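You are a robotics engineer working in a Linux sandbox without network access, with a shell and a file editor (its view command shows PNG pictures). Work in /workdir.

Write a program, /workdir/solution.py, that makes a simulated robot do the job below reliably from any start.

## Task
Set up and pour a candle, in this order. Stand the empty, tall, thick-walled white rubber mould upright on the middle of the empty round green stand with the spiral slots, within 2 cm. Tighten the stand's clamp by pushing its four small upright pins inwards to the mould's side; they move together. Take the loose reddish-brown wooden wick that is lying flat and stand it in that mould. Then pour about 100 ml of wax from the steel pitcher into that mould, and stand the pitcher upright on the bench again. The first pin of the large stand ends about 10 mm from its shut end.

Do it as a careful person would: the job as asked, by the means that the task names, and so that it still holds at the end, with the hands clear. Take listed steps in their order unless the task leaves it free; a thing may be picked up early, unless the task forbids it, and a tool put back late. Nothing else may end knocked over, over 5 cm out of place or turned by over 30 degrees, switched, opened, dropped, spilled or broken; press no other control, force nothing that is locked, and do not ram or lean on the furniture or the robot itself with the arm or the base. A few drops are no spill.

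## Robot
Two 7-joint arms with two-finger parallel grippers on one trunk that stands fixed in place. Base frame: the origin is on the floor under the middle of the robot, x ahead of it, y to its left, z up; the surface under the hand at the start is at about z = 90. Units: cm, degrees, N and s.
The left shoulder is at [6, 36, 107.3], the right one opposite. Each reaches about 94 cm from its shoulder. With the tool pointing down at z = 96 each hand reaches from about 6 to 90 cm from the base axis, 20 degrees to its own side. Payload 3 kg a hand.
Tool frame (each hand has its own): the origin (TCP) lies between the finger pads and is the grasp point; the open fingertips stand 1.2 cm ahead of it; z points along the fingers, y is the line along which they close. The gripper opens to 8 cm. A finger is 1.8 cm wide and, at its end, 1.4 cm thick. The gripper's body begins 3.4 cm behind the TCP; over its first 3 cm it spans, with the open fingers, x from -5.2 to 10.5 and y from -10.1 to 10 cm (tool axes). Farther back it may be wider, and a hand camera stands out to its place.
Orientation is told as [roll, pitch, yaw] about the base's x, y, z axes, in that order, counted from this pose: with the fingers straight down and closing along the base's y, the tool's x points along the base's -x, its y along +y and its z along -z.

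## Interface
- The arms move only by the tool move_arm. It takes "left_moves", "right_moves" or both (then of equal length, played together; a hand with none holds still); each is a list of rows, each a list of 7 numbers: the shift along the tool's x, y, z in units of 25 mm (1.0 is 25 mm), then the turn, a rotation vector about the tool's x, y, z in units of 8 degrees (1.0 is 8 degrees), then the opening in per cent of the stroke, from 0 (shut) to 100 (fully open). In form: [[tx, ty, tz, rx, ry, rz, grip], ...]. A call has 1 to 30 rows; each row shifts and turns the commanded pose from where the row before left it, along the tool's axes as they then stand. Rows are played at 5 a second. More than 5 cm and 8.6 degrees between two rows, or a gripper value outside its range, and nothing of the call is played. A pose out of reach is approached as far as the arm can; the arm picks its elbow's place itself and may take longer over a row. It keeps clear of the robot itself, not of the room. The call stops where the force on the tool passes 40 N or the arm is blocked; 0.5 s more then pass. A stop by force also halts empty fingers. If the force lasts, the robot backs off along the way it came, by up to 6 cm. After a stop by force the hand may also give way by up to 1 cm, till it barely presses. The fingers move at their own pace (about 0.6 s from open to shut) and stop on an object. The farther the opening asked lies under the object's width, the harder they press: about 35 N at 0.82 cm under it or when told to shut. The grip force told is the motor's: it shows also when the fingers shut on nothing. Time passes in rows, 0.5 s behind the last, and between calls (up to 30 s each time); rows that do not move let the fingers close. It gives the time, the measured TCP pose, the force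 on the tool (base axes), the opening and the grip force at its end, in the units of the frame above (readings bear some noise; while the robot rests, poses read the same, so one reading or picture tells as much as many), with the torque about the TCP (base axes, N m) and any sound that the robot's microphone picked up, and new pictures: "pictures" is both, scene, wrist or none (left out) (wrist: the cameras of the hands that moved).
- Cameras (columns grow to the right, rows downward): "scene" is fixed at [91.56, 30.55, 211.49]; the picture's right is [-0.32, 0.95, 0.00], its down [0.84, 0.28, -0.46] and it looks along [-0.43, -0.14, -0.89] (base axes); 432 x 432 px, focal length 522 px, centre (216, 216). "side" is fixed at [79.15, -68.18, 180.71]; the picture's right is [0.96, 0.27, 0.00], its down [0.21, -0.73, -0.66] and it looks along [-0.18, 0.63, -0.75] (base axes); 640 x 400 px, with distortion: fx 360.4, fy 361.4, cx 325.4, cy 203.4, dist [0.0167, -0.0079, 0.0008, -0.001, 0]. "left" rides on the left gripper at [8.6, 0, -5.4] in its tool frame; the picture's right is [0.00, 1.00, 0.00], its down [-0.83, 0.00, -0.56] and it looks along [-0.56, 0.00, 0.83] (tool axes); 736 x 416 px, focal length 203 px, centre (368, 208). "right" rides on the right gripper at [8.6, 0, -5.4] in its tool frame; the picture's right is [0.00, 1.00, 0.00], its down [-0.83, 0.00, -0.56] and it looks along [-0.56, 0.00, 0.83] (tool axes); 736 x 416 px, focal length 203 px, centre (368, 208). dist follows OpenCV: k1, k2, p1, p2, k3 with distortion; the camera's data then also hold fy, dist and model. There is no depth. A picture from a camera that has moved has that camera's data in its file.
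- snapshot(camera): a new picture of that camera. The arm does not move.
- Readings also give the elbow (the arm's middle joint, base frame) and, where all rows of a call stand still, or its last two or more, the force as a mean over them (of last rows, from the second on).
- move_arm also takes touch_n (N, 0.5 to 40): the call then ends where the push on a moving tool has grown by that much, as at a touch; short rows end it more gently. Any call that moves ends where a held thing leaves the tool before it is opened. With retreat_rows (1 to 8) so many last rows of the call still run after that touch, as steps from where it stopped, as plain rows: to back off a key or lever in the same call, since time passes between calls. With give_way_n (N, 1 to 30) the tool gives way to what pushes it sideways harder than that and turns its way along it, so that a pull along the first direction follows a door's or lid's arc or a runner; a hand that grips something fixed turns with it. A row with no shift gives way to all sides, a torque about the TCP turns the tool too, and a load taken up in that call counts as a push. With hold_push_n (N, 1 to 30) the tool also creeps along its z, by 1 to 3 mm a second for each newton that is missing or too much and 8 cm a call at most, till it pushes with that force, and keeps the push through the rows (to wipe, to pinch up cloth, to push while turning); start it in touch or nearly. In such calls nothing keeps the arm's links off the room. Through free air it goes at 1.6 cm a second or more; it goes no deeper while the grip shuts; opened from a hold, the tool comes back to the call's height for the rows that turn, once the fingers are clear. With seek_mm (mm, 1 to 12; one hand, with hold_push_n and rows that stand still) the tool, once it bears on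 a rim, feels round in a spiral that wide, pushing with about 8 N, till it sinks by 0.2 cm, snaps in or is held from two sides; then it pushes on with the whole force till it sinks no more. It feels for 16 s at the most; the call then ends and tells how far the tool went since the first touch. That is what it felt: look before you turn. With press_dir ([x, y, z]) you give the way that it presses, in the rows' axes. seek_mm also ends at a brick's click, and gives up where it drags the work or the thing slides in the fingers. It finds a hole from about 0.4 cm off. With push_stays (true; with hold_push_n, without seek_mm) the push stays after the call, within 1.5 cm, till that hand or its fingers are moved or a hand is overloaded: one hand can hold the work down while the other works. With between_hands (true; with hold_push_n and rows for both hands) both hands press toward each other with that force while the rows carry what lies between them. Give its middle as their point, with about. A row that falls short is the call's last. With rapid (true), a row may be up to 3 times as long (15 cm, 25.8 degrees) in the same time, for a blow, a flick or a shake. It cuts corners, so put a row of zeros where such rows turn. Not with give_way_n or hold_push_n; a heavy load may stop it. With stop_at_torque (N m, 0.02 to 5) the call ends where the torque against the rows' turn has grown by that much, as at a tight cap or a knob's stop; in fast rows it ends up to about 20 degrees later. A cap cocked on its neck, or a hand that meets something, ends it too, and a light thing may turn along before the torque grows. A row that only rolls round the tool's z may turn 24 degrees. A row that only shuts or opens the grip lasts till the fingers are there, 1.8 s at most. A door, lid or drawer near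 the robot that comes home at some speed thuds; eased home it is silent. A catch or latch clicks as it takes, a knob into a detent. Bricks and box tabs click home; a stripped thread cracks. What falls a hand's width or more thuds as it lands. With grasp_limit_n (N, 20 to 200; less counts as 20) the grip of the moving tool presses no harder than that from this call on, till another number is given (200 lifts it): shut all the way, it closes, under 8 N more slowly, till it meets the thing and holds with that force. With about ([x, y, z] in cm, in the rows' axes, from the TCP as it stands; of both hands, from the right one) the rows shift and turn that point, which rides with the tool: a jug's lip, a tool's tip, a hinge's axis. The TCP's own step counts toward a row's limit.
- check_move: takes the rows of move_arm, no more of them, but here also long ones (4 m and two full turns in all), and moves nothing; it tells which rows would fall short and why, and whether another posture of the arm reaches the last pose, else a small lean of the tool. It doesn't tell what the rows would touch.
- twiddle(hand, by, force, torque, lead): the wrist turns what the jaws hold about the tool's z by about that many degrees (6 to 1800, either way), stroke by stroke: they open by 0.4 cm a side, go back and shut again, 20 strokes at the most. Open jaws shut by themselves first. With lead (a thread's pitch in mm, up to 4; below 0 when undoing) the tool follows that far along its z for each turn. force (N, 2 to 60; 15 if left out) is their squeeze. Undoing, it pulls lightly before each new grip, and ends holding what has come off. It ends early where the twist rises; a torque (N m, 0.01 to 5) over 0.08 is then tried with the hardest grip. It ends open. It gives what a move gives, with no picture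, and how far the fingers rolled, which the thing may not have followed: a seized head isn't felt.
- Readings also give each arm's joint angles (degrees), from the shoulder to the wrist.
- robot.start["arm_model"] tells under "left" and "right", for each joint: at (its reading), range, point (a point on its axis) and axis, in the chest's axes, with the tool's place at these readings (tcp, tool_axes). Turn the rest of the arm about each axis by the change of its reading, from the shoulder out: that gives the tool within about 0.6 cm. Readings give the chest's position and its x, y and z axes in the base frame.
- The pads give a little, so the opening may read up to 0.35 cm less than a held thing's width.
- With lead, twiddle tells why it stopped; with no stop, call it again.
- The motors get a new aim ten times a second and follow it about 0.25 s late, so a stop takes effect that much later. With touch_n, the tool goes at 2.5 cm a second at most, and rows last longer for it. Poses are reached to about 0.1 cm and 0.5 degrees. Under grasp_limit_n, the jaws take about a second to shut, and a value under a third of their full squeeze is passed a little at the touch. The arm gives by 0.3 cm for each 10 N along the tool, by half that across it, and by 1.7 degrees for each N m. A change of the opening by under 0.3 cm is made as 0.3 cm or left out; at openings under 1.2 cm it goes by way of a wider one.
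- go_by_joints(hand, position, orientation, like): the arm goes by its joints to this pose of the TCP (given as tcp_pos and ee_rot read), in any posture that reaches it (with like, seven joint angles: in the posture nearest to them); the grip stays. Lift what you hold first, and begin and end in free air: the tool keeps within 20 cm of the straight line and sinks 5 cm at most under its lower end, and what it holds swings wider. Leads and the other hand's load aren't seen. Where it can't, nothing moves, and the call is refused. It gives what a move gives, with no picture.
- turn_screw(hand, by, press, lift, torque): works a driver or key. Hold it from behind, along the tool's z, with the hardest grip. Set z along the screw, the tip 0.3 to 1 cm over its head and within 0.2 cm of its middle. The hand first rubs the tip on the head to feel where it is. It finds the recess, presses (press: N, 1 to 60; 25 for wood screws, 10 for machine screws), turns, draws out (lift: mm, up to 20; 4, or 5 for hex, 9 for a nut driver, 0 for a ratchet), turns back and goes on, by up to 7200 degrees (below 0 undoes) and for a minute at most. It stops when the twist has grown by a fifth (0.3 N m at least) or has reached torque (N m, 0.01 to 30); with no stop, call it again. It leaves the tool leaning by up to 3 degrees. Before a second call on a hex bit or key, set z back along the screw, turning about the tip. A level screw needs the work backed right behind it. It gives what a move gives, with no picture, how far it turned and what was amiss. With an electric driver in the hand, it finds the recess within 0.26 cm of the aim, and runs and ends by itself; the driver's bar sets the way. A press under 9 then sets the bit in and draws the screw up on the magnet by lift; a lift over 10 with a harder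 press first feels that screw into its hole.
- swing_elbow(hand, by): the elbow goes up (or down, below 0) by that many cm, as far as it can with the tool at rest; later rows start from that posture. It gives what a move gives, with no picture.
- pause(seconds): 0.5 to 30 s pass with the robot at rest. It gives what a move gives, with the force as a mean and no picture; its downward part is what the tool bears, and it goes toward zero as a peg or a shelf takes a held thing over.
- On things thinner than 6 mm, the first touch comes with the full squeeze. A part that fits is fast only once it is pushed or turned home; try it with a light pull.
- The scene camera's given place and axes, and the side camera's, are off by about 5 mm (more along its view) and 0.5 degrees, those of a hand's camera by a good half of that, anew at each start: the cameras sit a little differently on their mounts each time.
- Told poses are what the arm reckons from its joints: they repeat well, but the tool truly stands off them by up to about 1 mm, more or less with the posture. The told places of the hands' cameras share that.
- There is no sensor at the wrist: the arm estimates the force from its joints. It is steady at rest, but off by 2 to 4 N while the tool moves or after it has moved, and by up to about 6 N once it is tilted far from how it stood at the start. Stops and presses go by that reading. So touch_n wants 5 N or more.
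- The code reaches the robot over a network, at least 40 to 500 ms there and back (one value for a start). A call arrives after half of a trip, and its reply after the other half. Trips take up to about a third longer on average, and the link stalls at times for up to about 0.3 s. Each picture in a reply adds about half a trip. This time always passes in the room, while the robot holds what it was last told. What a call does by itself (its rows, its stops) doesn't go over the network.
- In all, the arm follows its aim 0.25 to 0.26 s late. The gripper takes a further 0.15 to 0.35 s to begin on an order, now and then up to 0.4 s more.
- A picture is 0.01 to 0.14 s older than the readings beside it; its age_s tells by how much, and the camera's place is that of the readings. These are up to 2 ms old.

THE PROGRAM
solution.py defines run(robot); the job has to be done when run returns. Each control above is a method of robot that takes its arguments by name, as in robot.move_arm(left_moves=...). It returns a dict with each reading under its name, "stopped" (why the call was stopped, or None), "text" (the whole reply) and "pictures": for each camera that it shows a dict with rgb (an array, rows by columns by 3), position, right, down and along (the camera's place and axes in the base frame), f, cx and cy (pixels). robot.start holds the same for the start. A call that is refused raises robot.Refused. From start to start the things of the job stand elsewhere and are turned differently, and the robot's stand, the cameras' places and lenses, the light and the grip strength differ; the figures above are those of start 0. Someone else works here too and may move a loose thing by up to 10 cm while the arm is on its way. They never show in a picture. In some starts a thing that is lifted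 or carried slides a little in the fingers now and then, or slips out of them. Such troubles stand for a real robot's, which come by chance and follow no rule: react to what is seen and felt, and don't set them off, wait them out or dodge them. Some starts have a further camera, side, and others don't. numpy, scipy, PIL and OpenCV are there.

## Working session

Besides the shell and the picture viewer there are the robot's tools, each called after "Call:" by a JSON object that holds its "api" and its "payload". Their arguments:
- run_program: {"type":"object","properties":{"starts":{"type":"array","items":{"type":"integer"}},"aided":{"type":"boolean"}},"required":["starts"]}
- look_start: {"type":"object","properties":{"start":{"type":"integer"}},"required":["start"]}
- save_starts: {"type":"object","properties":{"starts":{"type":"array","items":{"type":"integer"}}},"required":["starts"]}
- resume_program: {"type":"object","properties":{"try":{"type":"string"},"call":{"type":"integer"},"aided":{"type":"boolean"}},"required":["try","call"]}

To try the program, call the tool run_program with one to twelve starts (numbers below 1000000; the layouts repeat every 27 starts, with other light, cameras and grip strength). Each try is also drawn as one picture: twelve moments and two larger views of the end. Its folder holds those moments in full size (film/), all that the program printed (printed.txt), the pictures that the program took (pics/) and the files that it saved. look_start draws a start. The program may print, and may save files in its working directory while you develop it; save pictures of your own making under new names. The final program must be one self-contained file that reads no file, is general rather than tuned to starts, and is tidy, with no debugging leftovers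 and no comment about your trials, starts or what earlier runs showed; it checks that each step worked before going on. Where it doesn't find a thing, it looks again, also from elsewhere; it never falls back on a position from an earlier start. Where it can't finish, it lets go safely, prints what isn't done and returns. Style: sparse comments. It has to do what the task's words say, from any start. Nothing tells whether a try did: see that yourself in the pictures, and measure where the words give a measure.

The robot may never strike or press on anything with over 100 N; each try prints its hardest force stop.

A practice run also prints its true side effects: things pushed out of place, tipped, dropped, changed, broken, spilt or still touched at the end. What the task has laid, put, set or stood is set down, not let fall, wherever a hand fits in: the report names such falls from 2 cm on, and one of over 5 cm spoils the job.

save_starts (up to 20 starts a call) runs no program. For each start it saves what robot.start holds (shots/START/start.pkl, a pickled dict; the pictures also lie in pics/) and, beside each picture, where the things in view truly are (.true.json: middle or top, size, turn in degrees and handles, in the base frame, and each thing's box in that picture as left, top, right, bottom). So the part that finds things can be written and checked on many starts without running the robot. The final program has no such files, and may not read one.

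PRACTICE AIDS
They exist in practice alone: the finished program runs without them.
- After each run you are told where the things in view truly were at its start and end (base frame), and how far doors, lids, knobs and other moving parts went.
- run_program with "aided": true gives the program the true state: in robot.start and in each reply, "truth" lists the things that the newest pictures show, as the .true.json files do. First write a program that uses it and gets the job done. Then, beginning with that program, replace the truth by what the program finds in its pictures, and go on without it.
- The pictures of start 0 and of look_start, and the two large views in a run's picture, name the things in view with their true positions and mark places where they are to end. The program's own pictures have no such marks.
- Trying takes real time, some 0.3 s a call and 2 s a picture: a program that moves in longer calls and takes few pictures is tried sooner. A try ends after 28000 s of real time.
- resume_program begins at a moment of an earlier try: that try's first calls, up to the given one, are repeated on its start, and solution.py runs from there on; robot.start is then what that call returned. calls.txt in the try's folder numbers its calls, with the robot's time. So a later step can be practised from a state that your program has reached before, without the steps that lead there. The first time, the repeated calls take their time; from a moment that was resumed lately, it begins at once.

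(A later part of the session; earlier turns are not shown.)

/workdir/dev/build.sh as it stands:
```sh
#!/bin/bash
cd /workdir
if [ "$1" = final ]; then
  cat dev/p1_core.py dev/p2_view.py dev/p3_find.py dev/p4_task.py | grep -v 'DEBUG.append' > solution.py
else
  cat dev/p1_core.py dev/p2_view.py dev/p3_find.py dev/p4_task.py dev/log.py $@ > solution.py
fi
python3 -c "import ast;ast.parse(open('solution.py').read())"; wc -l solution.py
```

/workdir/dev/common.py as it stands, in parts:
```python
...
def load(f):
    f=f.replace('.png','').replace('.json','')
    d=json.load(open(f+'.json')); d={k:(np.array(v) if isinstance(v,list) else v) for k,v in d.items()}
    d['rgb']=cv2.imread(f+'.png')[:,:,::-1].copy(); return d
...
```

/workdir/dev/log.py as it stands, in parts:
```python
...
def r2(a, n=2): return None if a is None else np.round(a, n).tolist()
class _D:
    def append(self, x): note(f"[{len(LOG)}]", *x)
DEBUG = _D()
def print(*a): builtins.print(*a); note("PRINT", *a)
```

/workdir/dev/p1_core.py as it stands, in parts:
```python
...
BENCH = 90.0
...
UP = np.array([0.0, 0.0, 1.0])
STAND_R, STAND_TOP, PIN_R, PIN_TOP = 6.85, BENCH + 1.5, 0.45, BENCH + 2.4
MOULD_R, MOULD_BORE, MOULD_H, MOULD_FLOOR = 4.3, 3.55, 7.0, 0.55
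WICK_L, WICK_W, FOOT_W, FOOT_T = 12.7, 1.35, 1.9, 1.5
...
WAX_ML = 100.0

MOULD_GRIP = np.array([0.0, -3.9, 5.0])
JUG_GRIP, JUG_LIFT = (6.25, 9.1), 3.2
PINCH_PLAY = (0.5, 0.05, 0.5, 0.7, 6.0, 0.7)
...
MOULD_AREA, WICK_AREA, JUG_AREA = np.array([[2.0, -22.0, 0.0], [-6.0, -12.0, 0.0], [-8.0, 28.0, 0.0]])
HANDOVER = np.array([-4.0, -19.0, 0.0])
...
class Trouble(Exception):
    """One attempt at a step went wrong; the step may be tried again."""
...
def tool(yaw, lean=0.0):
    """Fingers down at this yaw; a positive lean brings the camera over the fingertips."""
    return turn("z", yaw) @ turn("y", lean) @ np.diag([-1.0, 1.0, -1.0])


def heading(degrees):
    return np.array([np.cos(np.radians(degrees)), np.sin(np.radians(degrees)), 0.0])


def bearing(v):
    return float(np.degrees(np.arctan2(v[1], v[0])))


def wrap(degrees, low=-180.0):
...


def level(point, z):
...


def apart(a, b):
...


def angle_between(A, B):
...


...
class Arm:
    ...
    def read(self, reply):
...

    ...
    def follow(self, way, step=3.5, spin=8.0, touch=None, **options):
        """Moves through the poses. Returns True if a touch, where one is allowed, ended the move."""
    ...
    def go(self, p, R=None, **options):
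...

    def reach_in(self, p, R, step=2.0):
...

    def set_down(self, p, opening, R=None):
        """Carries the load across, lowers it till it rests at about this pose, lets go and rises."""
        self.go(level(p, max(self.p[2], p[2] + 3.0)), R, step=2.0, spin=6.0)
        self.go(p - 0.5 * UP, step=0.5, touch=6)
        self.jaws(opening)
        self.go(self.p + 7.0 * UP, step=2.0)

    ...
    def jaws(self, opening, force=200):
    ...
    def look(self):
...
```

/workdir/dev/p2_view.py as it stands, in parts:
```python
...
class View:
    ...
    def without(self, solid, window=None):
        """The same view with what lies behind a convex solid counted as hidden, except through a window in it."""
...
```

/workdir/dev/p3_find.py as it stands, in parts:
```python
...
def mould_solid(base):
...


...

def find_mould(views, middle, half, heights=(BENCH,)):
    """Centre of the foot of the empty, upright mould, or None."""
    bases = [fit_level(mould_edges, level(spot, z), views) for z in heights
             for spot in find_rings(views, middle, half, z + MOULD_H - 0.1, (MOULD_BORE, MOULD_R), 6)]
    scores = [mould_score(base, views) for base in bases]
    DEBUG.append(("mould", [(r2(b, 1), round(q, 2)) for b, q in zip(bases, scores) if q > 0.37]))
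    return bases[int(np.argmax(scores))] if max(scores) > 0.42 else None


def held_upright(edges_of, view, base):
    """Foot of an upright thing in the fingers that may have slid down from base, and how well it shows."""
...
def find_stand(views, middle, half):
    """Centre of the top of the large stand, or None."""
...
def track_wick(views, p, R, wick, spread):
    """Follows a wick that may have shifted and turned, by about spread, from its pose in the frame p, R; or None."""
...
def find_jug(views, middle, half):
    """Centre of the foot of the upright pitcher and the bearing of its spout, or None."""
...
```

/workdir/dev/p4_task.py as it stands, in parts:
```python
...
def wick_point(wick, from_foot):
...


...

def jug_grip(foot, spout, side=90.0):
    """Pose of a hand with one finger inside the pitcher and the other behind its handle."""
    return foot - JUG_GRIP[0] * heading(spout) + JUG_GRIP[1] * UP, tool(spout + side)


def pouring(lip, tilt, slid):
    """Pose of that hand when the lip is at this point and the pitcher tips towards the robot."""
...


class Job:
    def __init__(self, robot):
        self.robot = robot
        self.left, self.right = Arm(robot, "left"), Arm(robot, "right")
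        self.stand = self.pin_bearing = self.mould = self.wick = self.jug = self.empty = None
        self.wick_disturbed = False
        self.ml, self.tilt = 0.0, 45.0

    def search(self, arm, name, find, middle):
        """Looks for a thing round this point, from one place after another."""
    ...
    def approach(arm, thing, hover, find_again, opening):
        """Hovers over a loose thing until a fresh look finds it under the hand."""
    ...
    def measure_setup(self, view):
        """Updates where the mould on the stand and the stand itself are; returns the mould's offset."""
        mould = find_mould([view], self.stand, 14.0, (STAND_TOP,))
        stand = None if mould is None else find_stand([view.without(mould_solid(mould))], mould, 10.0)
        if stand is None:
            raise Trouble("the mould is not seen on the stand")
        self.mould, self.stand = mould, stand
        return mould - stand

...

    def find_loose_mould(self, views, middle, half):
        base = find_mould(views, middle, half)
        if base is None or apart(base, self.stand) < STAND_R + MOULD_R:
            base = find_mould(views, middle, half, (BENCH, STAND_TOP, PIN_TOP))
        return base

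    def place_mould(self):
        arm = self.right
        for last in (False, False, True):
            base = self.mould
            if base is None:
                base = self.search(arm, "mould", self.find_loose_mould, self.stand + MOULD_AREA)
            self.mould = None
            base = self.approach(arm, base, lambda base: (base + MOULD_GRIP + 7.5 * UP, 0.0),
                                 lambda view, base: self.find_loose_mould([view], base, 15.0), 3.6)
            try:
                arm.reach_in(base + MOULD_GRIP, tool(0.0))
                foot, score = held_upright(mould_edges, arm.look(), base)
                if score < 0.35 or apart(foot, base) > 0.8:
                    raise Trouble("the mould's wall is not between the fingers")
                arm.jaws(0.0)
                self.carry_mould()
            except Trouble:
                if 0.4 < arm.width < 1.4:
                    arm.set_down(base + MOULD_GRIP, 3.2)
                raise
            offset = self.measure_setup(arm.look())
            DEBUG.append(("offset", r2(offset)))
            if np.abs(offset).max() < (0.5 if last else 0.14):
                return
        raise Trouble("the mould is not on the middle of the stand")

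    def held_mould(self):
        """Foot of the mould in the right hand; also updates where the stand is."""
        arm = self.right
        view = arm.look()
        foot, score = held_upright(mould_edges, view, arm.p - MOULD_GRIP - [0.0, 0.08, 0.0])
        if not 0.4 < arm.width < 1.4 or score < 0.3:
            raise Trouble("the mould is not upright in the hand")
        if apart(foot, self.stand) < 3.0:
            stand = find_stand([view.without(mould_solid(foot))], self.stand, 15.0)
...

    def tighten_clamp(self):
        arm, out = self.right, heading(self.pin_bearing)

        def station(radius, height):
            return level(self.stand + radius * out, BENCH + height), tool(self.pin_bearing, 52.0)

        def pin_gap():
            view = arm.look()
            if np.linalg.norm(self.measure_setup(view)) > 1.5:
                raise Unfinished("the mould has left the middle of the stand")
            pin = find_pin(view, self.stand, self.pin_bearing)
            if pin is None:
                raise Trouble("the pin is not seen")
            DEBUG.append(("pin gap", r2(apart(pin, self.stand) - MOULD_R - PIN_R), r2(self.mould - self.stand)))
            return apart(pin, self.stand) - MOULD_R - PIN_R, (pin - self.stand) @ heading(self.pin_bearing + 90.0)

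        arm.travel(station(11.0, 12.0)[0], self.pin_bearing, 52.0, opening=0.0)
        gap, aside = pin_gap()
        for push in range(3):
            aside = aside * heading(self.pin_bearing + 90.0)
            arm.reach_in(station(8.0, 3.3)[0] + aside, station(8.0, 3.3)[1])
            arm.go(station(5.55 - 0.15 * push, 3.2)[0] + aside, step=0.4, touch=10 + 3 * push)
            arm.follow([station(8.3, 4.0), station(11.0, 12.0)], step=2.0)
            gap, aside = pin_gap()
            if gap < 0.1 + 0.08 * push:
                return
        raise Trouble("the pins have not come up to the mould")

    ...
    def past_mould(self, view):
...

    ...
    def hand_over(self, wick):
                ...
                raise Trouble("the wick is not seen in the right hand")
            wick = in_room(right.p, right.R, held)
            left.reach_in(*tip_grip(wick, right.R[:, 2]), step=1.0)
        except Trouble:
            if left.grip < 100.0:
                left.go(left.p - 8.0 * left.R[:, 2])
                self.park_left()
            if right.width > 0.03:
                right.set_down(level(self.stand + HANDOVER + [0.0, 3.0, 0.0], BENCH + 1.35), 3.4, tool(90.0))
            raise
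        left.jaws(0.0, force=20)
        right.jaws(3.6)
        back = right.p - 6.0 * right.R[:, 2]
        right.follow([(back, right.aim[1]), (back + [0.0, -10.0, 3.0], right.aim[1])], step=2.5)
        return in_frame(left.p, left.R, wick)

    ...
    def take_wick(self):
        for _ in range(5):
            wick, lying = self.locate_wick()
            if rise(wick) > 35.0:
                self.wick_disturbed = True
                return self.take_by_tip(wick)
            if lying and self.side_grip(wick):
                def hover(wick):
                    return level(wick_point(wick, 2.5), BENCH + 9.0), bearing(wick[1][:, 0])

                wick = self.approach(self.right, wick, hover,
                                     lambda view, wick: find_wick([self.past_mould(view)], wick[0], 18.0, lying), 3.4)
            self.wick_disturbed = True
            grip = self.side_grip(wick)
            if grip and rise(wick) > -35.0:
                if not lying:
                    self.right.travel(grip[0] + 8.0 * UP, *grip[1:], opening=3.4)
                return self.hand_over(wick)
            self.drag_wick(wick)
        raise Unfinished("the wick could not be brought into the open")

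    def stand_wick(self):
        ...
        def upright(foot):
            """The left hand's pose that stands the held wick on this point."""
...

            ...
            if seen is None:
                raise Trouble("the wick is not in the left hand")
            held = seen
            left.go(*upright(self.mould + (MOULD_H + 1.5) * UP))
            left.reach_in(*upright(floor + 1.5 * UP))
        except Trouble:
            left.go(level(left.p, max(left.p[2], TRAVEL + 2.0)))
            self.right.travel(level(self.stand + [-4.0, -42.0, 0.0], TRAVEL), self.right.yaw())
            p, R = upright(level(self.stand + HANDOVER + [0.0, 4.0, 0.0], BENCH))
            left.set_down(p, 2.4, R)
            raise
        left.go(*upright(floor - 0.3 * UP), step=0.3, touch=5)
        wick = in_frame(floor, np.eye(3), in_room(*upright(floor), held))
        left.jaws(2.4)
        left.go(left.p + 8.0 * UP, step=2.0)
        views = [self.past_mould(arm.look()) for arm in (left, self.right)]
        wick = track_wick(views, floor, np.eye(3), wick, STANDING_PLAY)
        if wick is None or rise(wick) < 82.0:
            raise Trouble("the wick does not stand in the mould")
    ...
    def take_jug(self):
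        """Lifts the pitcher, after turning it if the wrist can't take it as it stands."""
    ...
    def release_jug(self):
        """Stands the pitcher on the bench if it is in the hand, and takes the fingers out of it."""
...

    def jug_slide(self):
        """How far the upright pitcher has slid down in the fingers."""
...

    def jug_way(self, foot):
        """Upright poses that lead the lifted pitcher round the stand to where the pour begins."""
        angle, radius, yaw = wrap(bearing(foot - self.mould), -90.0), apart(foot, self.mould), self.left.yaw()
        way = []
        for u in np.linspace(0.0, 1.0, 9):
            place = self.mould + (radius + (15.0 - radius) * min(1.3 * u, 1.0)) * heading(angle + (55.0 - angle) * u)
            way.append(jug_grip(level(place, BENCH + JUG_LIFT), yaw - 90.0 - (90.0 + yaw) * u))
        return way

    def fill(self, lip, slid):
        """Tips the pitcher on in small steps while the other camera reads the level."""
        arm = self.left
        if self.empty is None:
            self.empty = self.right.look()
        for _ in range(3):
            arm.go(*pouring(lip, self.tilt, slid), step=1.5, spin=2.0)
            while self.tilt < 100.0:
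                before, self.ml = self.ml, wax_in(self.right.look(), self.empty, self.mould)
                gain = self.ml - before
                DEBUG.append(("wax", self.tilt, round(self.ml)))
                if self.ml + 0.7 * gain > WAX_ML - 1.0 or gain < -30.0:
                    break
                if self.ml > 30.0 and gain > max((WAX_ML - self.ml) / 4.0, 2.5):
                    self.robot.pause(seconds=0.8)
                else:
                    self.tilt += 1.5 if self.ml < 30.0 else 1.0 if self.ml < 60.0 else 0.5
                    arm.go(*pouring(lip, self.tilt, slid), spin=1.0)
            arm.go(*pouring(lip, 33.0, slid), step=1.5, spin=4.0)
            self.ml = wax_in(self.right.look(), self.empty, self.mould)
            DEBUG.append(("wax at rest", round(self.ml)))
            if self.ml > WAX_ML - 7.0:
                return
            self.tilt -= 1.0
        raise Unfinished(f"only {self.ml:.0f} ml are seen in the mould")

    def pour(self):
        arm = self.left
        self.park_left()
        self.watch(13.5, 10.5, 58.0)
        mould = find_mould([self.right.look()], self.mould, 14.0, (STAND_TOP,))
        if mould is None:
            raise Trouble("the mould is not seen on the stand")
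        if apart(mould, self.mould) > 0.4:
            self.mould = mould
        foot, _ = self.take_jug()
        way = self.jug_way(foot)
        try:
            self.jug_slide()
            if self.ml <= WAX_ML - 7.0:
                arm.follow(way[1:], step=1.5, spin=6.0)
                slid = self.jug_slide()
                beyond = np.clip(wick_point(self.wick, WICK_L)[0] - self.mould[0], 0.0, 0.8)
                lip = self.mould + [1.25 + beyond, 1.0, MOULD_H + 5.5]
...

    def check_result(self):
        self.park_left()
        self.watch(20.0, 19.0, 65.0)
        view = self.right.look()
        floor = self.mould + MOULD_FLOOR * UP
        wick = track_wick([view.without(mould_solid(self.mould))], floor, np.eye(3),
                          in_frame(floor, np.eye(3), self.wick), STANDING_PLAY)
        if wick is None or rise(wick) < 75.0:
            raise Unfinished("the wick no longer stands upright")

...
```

View /workdir/runs/019_start7/film.png

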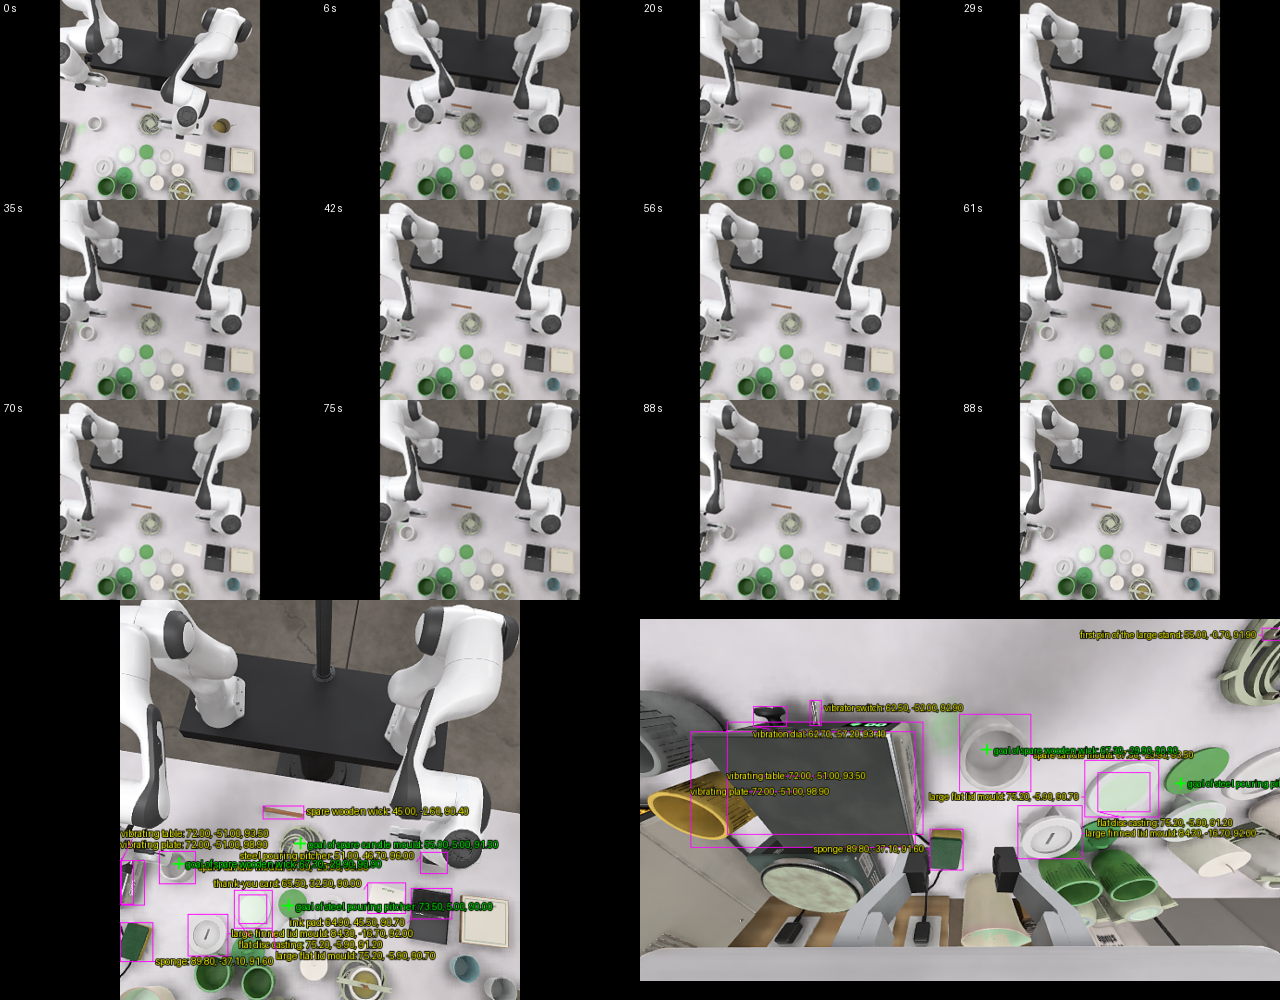

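```bash
cd /workdir; python3 - <<'E'
import json,glob,numpy as np,collections
allt=collections.defaultdict(list)
for s in range(27):
    seen={}
    for f in sorted(glob.glob(f'/workdir/shots/{s}/pics/*.true.json')):
        d=json.load(open(f)); d=d if isinstance(d,list) else d.get('things',d)
        for t in d: seen[t['name']+(' top' if 'top' in t else '')]=t
    S=np.array(seen['large centring stand top']['top']) if 'large centring stand top' in seen else None
    if S is None: continue
    for n,t in seen.items(): allt[n].append((np.array(t.get('centre',t.get('top'))),S,t.get('size'),t.get('yaw')))
for n,v in allt.items():
    c=np.array([x[0] for x in v]); S=np.array([x[1] for x in v]); rel=c-S*[1,1,0]; sz=v[0][2]
    top=c[0][2]+(sz[2]/2 if sz and len(sz)>2 else 0)
    if top>95 or 'area' in n: print(n,len(v),'rel',np.round(rel.mean(0)[:2],0),'sd',np.round(rel.std(0)[:2],1),'size',sz,'yaw',v[0][3],'top',round(top,1))
E
```

```text
spare candle mould 27 rel [  6. -24.] sd [3.2 4.4] size [8.6, 8.6, 7.0] yaw 174.0 top 97.0
spare wooden wick 27 rel [-10.  -8.] sd [0. 0.] size [1.9, 1.5, 12.7] yaw 0.0 top 96.8
steel pouring pitcher 27 rel [-11.  27.] sd [4.2 8.8] size [14.3, 9.4, 12.0] yaw -75.0 top 102.0
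bench casting area top 27 rel [18.  0.] sd [0. 0.] size [80.0, 77.0] yaw -90.0 top 90.0
small candle 18 rel [24. 20.] sd [0. 0.] size [6.8, 6.8, 6.6] yaw 10.0 top 96.6
wick bar 6 rel [34. 23.] sd [0. 0.] size [14.6, 1.3, 0.4] yaw -91.0 top 98.9
vibrating plate 15 rel [ 17. -56.] sd [0. 0.] size None yaw None top 98.9
wooden wick 2 rel [34. 23.] sd [0. 0.] size [1.9, 1.5, 12.7] yaw -91.0 top 104.8
small candle mould 2 rel [34. 24.] sd [0. 0.] size [8.6, 8.6, 7.0] yaw -104.0 top 98.5
vibrating table 5 rel [ 17. -56.] sd [0. 0.] size [20.0, 16.0, 7.0] yaw -90.0 top 97.0
```

```bash
cd /workdir; python3 - <<'E'
s=open('dev/p3_find.py').read()
s=s.replace("def find_mould(views, middle, half, heights=(BENCH,)):","def find_mould(views, middle, half, heights, least):").replace("if max(scores) > 0.42 else None","if max(scores) > least else None")
open('dev/p3_find.py','w').write(s)
s=open('dev/p1_core.py').read()
s=s.replace("MOULD_GRIP = np.array([0.0, -3.9, 5.0])\n","MOULD_GRIP = (3.88, 5.0)\n")
open('dev/p1_core.py','w').write(s)
s=open('dev/p4_task.py').read()
def swap(start,end,new):
    global s
    a=s.index(start); b=s.index(end,a)
    s=s[:a]+new+s[b:]
s=s.replace("find_mould([view], self.stand, 14.0, (STAND_TOP,))","find_mould([view], self.stand, 14.0, (STAND_TOP,), 0.45)")
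s=s.replace("find_mould([self.right.look()], self.mould, 14.0, (STAND_TOP,))","find_mould([self.right.look()], self.mould, 14.0, (STAND_TOP,), 0.35)")
s=s.replace('''def jug_grip(''','''def mould_grip(base, yaw):
    """Pose of a hand that has the mould's wall between its fingers."""
    return base - MOULD_GRIP[0] * heading(yaw + 90.0) + MOULD_GRIP[1] * UP, tool(yaw)


def jug_grip(''',1)
swap("    def find_loose_mould(","    def tighten_clamp(",'''    def find_loose_mould(self, views, middle, half):
        base = find_mould(views, middle, half, (BENCH,), 0.5)
        if base is None or apart(base, self.stand) < STAND_R + MOULD_R:
            base = find_mould(views, middle, half, (BENCH, STAND_TOP, PIN_TOP), 0.5)
        return base

    def place_mould(self):
        arm = self.right

        def wrist(base):
            """The hand's long side points where there is room: at the robot, or on the stand to the right."""
            return 0.0 if apart(base, self.stand) < STAND_R or self.mishaps % 3 == 2 else -88.0

        def hover(base):
            return mould_grip(base + 7.5 * UP, wrist(base))[0], wrist(base)

        base = self.search(arm, "mould", self.find_loose_mould, self.stand + MOULD_AREA)
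        for allowed in (0.14, 0.14, 0.5):
            base = self.approach(arm, base, hover, lambda view, base: self.find_loose_mould([view], base, 15.0), 3.6)
            grip = mould_grip(base, wrist(base))
            arm.reach_in(*grip)
            foot, score = held_upright(mould_edges, arm.look(), base)
            if score < 0.3 or apart(foot, base) > 0.8:
                raise Trouble("the mould's wall is not between the fingers")
            try:
                arm.jaws(0.0)
                self.carry_mould()
            except Trouble:
                if arm.width > 0.4:
                    arm.set_down(*grip, 3.2)
                raise
            offset = self.measure_setup(arm.look())
            DEBUG.append(("offset", r2(offset)))
            if np.abs(offset).max() < allowed:
                return
            base = self.mould
        raise Trouble("the mould is not on the middle of the stand")

    def held_mould(self):
        """Foot of the mould in the right hand; over the stand, also updates where that is."""
        arm = self.right
        view = arm.look()
        foot, score = held_upright(mould_edges, view, arm.p + arm.R @ [0.0, MOULD_GRIP[0] - 0.06, MOULD_GRIP[1]])
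        if not 0.4 < arm.width < 1.4 or score < 0.3:
            raise Trouble("the mould is not upright in the hand")
        if apart(foot, self.stand) < 3.0:
            stand = find_stand([view.without(mould_solid(foot))], self.stand, 15.0)
            if stand is None:
                raise Trouble("the stand is no longer where it was")
            self.stand = stand
        return foot

    def carry_mould(self):
        arm, high = self.right, PIN_TOP + 1.9
        arm.go(level(arm.p, high + MOULD_GRIP[1]), step=1.5)
        foot = self.held_mould()
        for _ in range(3):
            z = arm.p[2] + high - foot[2]
            arm.follow([(level(arm.p, z), arm.aim[1]), (level(mould_grip(self.stand, 0.0)[0], z), tool(0.0))], step=2.5)
            foot = self.held_mould()
            if apart(foot, self.stand) < 0.7:
                break
        else:
            raise Trouble("the mould could not be brought over the stand")
        for _ in range(4):
            arm.go(arm.aim[0] + self.stand + 0.7 * UP - foot, step=1.0)
            foot = self.held_mould()
            if apart(foot, self.stand) < 0.05:
                break
        arm.go(arm.aim[0] + self.stand - 0.6 * UP - foot, step=0.3, touch=6)
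        arm.jaws(3.2)
        arm.go(arm.p + 6.0 * UP, step=2.0)

''')
s=s.replace("right.set_down(level(self.stand + HANDOVER + [0.0, 3.0, 0.0], BENCH + 1.35), 3.4, tool(90.0))","right.set_down(level(self.stand + HANDOVER + [0.0, 3.0, 0.0], BENCH + 1.35), tool(90.0), 3.4)")
s=s.replace('''            p, R = upright(level(self.stand + HANDOVER + [0.0, 4.0, 0.0], BENCH))
            left.set_down(p, 2.4, R)
''','''            left.set_down(*upright(level(self.stand + HANDOVER + [0.0, 4.0, 0.0], BENCH)), 2.4)
''')
swap("    def jug_way(","    def fill(",'''    def carry_jug(self, angle, radius):
        """Carries the upright pitcher round the stand to this place, and turns its spout to the robot."""
        arm = self.left
        yaw = arm.yaw()
        start = arm.p + JUG_GRIP[0] * heading(yaw - 90.0) - self.mould
        first, near = wrap(bearing(start), -90.0), np.hypot(*start[:2])
        way = []
        for u in np.linspace(0.0, 1.0, 9)[1:]:
            foot = self.mould + (near + (radius - near) * u) * heading(first + (angle - first) * u)
            way.append(jug_grip(level(foot, BENCH + JUG_LIFT), yaw - 90.0 - (90.0 + yaw) * u))
        arm.follow(way, step=1.5, spin=6.0)
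        return level(foot, BENCH)

''')
swap("        foot, _ = self.take_jug()","    def check_result(",'''        origin = self.take_jug()[0] - self.mould
        way = []
        try:
            self.jug_slide()
            if self.ml <= WAX_ML - 7.0:
                self.carry_jug(55.0, 15.0)
                slid = self.jug_slide()
                beyond = np.clip(wick_point(self.wick, WICK_L)[0] - self.mould[0], 0.0, 0.8)
                lip = self.mould + [1.25 + beyond, 1.0, MOULD_H + 5.5]
                way = [arm.aim, pouring(self.mould + [3.5, 6.0, MOULD_H + 7.0], 20.0, slid), pouring(lip, 33.0, slid)]
                arm.follow(way[1:], step=1.0, spin=4.0)
                self.fill(lip, slid)
        finally:
            try:
                if arm.width > 3.8:
                    while way and angle_between(way[-1][1], way[0][1]) > angle_between(arm.R, way[0][1]) + 3.0:
                        way.pop()
                    if way:
                        arm.follow(way[::-1], step=1.0, spin=4.0)
                    rest = self.carry_jug(np.clip(bearing(origin), 100.0, 122.0), np.clip(np.hypot(*origin[:2]), 19.0, 26.0))
            finally:
                self.release_jug()
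        jug = find_jug([arm.look()], rest, 15.0)
        if jug is None or apart(jug[0], rest) > 3.0:
            raise Trouble("the pitcher is not seen upright in its place")

''')
s=s.replace("track_wick([view.without(mould_solid(self.mould))], floor","track_wick([self.past_mould(view)], floor")
s=s.replace('''        for _ in range(5):
            try:
                return step()''','''        for self.mishaps in range(5):
            try:
                return step()''')
s=s.replace("        self.wick_disturbed = False\n","        self.mishaps, self.wick_disturbed = 0, False\n")
open('dev/p4_task.py','w').write(s)
s=open('dev/p1_core.py').read()
s=s.replace("def set_down(self, p, opening, R=None):","def set_down(self, p, R, opening):")
open('dev/p1_core.py','w').write(s)
E
dev/build.sh
cat > dev/rep.py <<'E'
import sys,glob,re
for pat in sys.argv[1:]:
  for r in sorted(glob.glob(f'/workdir/runs/{pat}'),key=lambda r:(r[:-0 or None].split('_')[0],int(r.split('start')[1]))):
    L=open(r+'/dev.txt').read().splitlines(); o=[]; wax=[]
    for l in L:
        if re.match(r'\[\d+\] wax [\d.]+ ',l): 
            t,m=l.split()[2:4]
            if int(m)>0: wax.append(f'{t}:{m}')
        elif re.search(r'PRINT|NEAR|offset|pin gap|track|at rest',l): o.append(re.sub(r'\s+',' ',l).replace(', ',','))
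    print(r.split('/')[-1],' | '.join(o)); print('   wax',' '.join(wax))
E
```

```text
1311 solution.py
```

Call:
{"api": "run_program", "payload": {"starts": [7,8,9]}}

```text
start 7: the program ran to its end; ended at 216 s after 153 calls; force stops 0; side effects: none; picture: runs/020_start7/film.png
truly, at the start (base frame, cm): spare candle mould middle [61.1, -27.1, 93.5], turned 86.0 degrees; large centring stand top [55.0, 5.0, 91.5], turned -95.0 degrees; first pin of the large stand middle [55.0, -0.7, 91.9], slid to -0.5 (shut -0.6, open 1.9); spare wooden wick middle [45.0, -2.6, 90.4], turned 0.0 degrees; steel pouring pitcher middle [51.0, 46.7, 96.0], turned -73.0 degrees; bench casting area top [73.5, 5.0, 90.0], turned -90.0 degrees; third pin of the large stand middle [55.0, 10.6, 91.9], slid to -0.5 (shut -0.6, open 1.9); small flat lid mould middle [72.3, 17.0, 90.5], turned -90.0 degrees; small candle middle [78.8, 24.7, 93.3], turned 10.0 degrees; second pin of the large stand middle [60.6, 4.9, 91.9], slid to -0.5 (shut -0.6, open 1.9); thank-you card middle [65.5, 32.5, 90.0], turned -96.0 degrees; large stand spiral plate middle [55.0, 4.9, 91.2], turned to -14.0 degrees (shut -14.0, open 51.0); fourth pin of the large stand middle [49.4, 5.0, 91.9], slid to -0.5 (shut -0.6, open 1.9); large centring stand middle [55.0, 5.0, 90.4], turned -90.0 degrees; flat pot lid middle [71.8, 5.5, 90.3], turned -90.0 degrees; knobbed disc casting middle [80.6, 8.2, 92.2], turned -66.0 degrees
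truly, at the end (base frame, cm): spare candle mould middle [55.0, 5.6, 95.0], turned -159.0 degrees; large centring stand top [55.0, 5.6, 91.5], turned -69.0 degrees; first pin of the large stand middle [55.0, 0.8, 91.9], slid to 0.42 (shut -0.6, open 1.9); spare wooden wick middle [55.1, 5.6, 98.4], turned 0.0 degrees; steel pouring pitcher middle [51.8, 31.2, 96.0], turned -179.0 degrees; bench casting area top [73.5, 5.0, 90.0], turned -90.0 degrees; fourth pin of the large stand middle [50.3, 5.5, 91.9], slid to 0.42 (shut -0.6, open 1.9); second pin of the large stand middle [59.8, 5.6, 91.9], slid to 0.42 (shut -0.6, open 1.9); large stand spiral plate middle [55.1, 5.5, 91.2], turned to 11.8 degrees (shut -14.0, open 51.0); large centring stand middle [55.0, 5.6, 90.4], turned -90.0 degrees; flat disc casting middle [75.2, -5.9, 91.2], turned -90.0 degrees; large flat lid mould middle [75.2, -5.9, 90.7], turned -90.0 degrees; third pin of the large stand middle [55.0, 10.3, 91.9], slid to 0.42 (shut -0.6, open 1.9); flat pot lid middle [71.8, 5.5, 90.3], turned -90.0 degrees; ink pad middle [64.9, 45.5, 90.7], turned -90.0 degrees; thank-you card middle [65.5, 32.5, 90.0], turned -96.0 degrees
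truly, parts that move: first pin of the large stand slides from -6 (shut) to 19 (open) mm: -5 at the start, -5 to 4.3 on the way, 4.2 at the end; third pin of the large stand slides from -6 (shut) to 19 (open) mm: -5 at the start, -5 to 4.3 on the way, 4.2 at the end; second pin of the large stand slides from -6 (shut) to 19 (open) mm: -5 at the start, -5 to 4.3 on the way, 4.2 at the end; large stand spiral plate turns from -14 (shut) to 51 (open) degrees: -14 at the start, -14 to 11.8 on the way, 11.8 at the end; fourth pin of the large stand slides from -6 (shut) to 19 (open) mm: -5 at the start, -5 to 4.3 on the way, 4.2 at the end; ink pad lid turns from 0 (shut) to 180 (open) degrees: 180 at the start, 180 to 180 on the way, 180 at the end; vibrating plate slides from -2 (shut) to 5 (open) mm: 0 at the start, 0 to 0 on the way, 0 at the end; vibrator switch turns from 0 (shut) to 50 (open) degrees: -0 at the start, -0 to -0 on the way, -0 at the end
Done; about 104 ml poured.

start 8: the program ran to its end; ended at 215 s after 152 calls; force stops 0; side effects: none; picture: runs/020_start8/film.png
truly, at the start (base frame, cm): spare candle mould middle [63.8, -24.7, 93.5], turned 173.0 degrees; large centring stand top [60.0, 5.0, 91.5], turned -95.0 degrees; spare wooden wick middle [50.0, -2.6, 90.4], turned 0.0 degrees; steel pouring pitcher middle [47.0, 35.4, 96.0], turned 62.0 degrees; bench casting area top [78.5, 5.0, 90.0], turned -90.0 degrees; fourth pin of the large stand middle [54.4, 5.0, 91.9], slid to -0.5 (shut -0.6, open 1.9); third pin of the large stand middle [60.0, 10.6, 91.9], slid to -0.5 (shut -0.6, open 1.9); large stand spiral plate middle [60.0, 4.9, 91.2], turned to -14.0 degrees (shut -14.0, open 51.0); vibrating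 plate middle [77.0, -51.0, 98.9], slid to 0.0 (shut -0.2, open 0.5); large centring stand middle [60.0, 5.0, 90.4], turned -90.0 degrees; vibrator switch middle [67.5, -52.0, 92.9], turned to -0.0 degrees (shut 0.0, open 50.0)
truly, at the end (base frame, cm): spare candle mould middle [60.0, 5.5, 95.0], turned -73.0 degrees; large centring stand top [60.0, 5.5, 91.5], turned -71.0 degrees; first pin of the large stand middle [60.0, 0.7, 91.9], slid to 0.37 (shut -0.6, open 1.9); spare wooden wick middle [60.1, 5.4, 98.4], turned 0.0 degrees; steel pouring pitcher middle [51.9, 29.7, 96.0], turned 180.0 degrees; bench casting area top [78.5, 5.0, 90.0], turned -90.0 degrees; fourth pin of the large stand middle [55.2, 5.5, 91.9], slid to 0.37 (shut -0.6, open 1.9); second pin of the large stand middle [64.8, 5.5, 91.9], slid to 0.37 (shut -0.6, open 1.9); large stand spiral plate middle [60.1, 5.4, 91.2], turned to 10.3 degrees (shut -14.0, open 51.0); large centring stand middle [60.0, 5.5, 90.4], turned -90.0 degrees; flat disc casting middle [80.2, -5.9, 91.2], turned -90.0 degrees; large flat lid mould middle [80.2, -5.9, 90.7], turned -90.0 degrees; third pin of the large stand middle [60.0, 10.2, 91.9], slid to 0.37 (shut -0.6, open 1.9); flat pot lid middle [76.8, 5.5, 90.3], turned -90.0 degrees; ink pad middle [69.9, 45.5, 90.7], turned -90.0 degrees; thank-you card middle [70.5, 32.5, 90.0], turned -96.0 degrees
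truly, parts that move: fourth pin of the large stand slides from -6 (shut) to 19 (open) mm: -5 at the start, -5 to 3.7 on the way, 3.7 at the end; third pin of the large stand slides from -6 (shut) to 19 (open) mm: -5 at the start, -5 to 3.7 on the way, 3.7 at the end; large stand spiral plate turns from -14 (shut) to 51 (open) degrees: -14 at the start, -14 to 10.3 on the way, 10.3 at the end; vibrating plate slides from -2 (shut) to 5 (open) mm: 0 at the start, 0 to 0 on the way, 0 at the end; vibrator switch turns from 0 (shut) to 50 (open) degrees: -0 at the start, -0 to -0 on the way, -0 at the end; ink pad lid turns from 0 (shut) to 180 (open) degrees: 180 at the start, 180 to 180 on the way, 180 at the end; first pin of the large stand slides from -6 (shut) to 19 (open) mm: -5 at the start, -5 to 3.7 on the way, 3.7 at the end; second pin of the large stand slides from -6 (shut) to 19 (open) mm: -5 at the start, -5 to 3.7 on the way, 3.7 at the end
Done; about 103 ml poured.

start 9: the program ran to its end; ended at 199 s after 156 calls; force stops 0; side effects: none; picture: runs/020_start9/film.png
truly, at the start (base frame, cm): spare candle mould middle [65.3, -19.2, 93.5], turned -173.0 degrees; large centring stand top [55.0, 5.0, 91.5], turned -95.0 degrees; first pin of the large stand middle [55.0, -0.7, 91.9], slid to -0.5 (shut -0.6, open 1.9); spare wooden wick middle [45.0, -2.6, 90.4], turned 0.0 degrees; steel pouring pitcher middle [44.2, 32.4, 96.0], turned 72.0 degrees; bench casting area top [73.5, 5.0, 90.0], turned -90.0 degrees; third pin of the large stand middle [55.0, 10.6, 91.9], slid to -0.5 (shut -0.6, open 1.9); fourth pin of the large stand middle [49.4, 5.0, 91.9], slid to -0.5 (shut -0.6, open 1.9); large stand spiral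 plate middle [55.0, 4.9, 91.2], turned to -14.0 degrees (shut -14.0, open 51.0); large centring stand middle [55.0, 5.0, 90.4], turned -90.0 degrees; second pin of the large stand middle [60.6, 4.9, 91.9], slid to -0.5 (shut -0.6, open 1.9); vibrating plate middle [72.0, -51.0, 98.9], slid to 0.0 (shut -0.2, open 0.5); flat disc casting middle [75.2, -5.9, 91.2], turned -90.0 degrees; large finned lid mould middle [84.3, -16.7, 92.0], turned -98.0 degrees; thank-you card middle [65.5, 32.5, 90.0], turned -96.0 degrees; vibrator switch middle [62.5, -52.0, 92.9], turned to -0.0 degrees (shut 0.0, open 50.0)
truly, at the end (base frame, cm): spare candle mould middle [55.1, 5.3, 95.0], turned -61.0 degrees; large centring stand top [55.0, 5.4, 91.5], turned -70.0 degrees; first pin of the large stand middle [55.0, 0.7, 91.9], slid to 0.42 (shut -0.6, open 1.9); spare wooden wick middle [55.1, 5.2, 98.4], turned 0.0 degrees; steel pouring pitcher middle [47.4, 29.5, 96.0], turned 179.0 degrees; bench casting area top [73.5, 5.0, 90.0], turned -90.0 degrees; fourth pin of the large stand middle [50.3, 5.4, 91.9], slid to 0.42 (shut -0.6, open 1.9); large stand spiral plate middle [55.1, 5.3, 91.2], turned to 11.7 degrees (shut -14.0, open 51.0); large centring stand middle [55.0, 5.4, 90.4], turned -90.0 degrees; flat disc casting middle [75.2, -5.9, 91.2], turned -90.0 degrees; large flat lid mould middle [75.2, -5.9, 90.7], turned -90.0 degrees; third pin of the large stand middle [55.0, 10.1, 91.9], slid to 0.42 (shut -0.6, open 1.9); flat pot lid middle [71.8, 5.5, 90.3], turned -90.0 degrees; ink pad middle [64.9, 45.5, 90.7], turned -90.0 degrees; thank-you card middle [65.5, 32.5, 90.0], turned -96.0 degrees; large finned lid mould middle [84.3, -16.7, 92.0], turned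 -98.0 degrees
truly, parts that move: first pin of the large stand slides from -6 (shut) to 19 (open) mm: -5 at the start, -5 to 4.2 on the way, 4.2 at the end; third pin of the large stand slides from -6 (shut) to 19 (open) mm: -5 at the start, -5 to 4.2 on the way, 4.2 at the end; fourth pin of the large stand slides from -6 (shut) to 19 (open) mm: -5 at the start, -5 to 4.2 on the way, 4.2 at the end; large stand spiral plate turns from -14 (shut) to 51 (open) degrees: -14 at the start, -14 to 11.7 on the way, 11.7 at the end; second pin of the large stand slides from -6 (shut) to 19 (open) mm: -5 at the start, -5 to 4.2 on the way, 4.2 at the end; vibrating plate slides from -2 (shut) to 5 (open) mm: 0 at the start, 0 to 0 on the way, 0 at the end; vibrator switch turns from 0 (shut) to 50 (open) degrees: -0 at the start, -0 to -0 on the way, -0 at the end; ink pad lid turns from 0 (shut) to 180 (open) degrees: 180 at the start, 180 to 180 on the way, 180 at the end
Done; about 103 ml poured.
```

```bash
cd /workdir; dev/build.sh final; cp solution.py dev/final_v1.py; dev/build.sh; python3 dev/rep.py '020_*'; grep -n "wick \|held" runs/020_start9/dev.txt | cut -c1-150
```

```text
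1253 solution.py
1311 solution.py
020_start7 [12] offset [0.04,-0.03,0.0] | [13] pin gap 0.9 [0.05,-0.04,0.0] | [14] pin gap -0.02 [0.0,-0.06,0.0] | [18] track [-0.17,-0.01,-0.04,-0.09,0.2,-0.16] 0.58 | [20] track [-0.04,-0.03,-0.23,0.11,0.89,0.26] 0.56 | [22] track [0.02,-0.12,-0.0,-0.44,0.03,0.33] 0.6 | [58] wax at rest 104 | [60] track [0.12,-0.03,0.03,-0.96,-0.11,-0.19] 0.78 | PRINT Done; about 104 ml poured.
   wax 67.5:19 69.0:39 69.0:56 69.0:67 69.0:70 69.5:73 70.0:75 70.5:79 71.0:83 71.5:86 72.0:87 72.5:93 72.5:98
020_start8 [17] offset [0.09,0.05,0.0] | [18] pin gap 0.93 [0.09,-0.02,0.0] | [19] pin gap 0.05 [0.05,0.01,0.0] | [23] track [-0.11,0.01,-0.17,0.27,0.59,-0.2] 0.56 | [25] track [0.06,-0.01,-0.01,-0.54,-0.1,-0.09] 0.51 | [27] track [-0.04,-0.17,0.02,-0.39,0.13,2.06] 0.47 | [58] wax at rest 103 | [60] track [0.01,-0.01,0.0,-0.82,0.23,0.63] 0.79 | PRINT Done; about 103 ml poured.
   wax 64.5:23 66.0:51 66.0:67 66.0:76 66.0:76 66.5:81 67.0:84 67.5:90 67.5:92 68.0:100
020_start9 [12] offset [0.01,-0.07,0.0] | [13] pin gap 0.93 [0.06,-0.15,0.0] | [14] pin gap 0.01 [0.06,-0.09,0.0] | [18] track [-0.16,0.0,-0.14,0.25,0.12,0.24] 0.66 | [20] track [-0.04,-0.01,0.16,-0.15,-0.01,0.26] 0.64 | [22] track [0.08,-0.1,-0.0,-0.46,-0.55,0.22] 0.65 | [60] wax at rest 103 | [62] track [-0.14,0.41,0.01,3.16,0.84,-2.28] 0.78 | PRINT Done; about 103 ml poured.
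   wax 66.0:2 67.5:19 69.0:39 69.0:56 69.0:64 69.5:65 70.0:73 70.0:79 70.0:79 70.5:84 70.5:86 71.0:90 71.0:92 71.5:95 71.5:95 72.0:101
7:[8] held [0.02, -0.04, -0.05] 0.63
8:[9] held [0.04, -0.08, -0.13] 0.59
9:[10] held [0.07, 0.0, -0.13] 0.63
11:[11] held [0.07, -0.0, -0.12] 0.58
24:[15] wick [45.1, -2.6, 90.4, 89.7, -3.0, 0.0] [0.9, 0.73]
25:[16] wick [45.1, -2.9, 90.4, 90.1, -3.0, 0.0] [0.91, 0.76]
32:[26] held [-0.05, 0.26, -0.09] 0.62
33:[27] held [-0.2, 0.04, -0.07] 0.53
34:[28] held [0.03, -0.16, 0.05] 0.47
```

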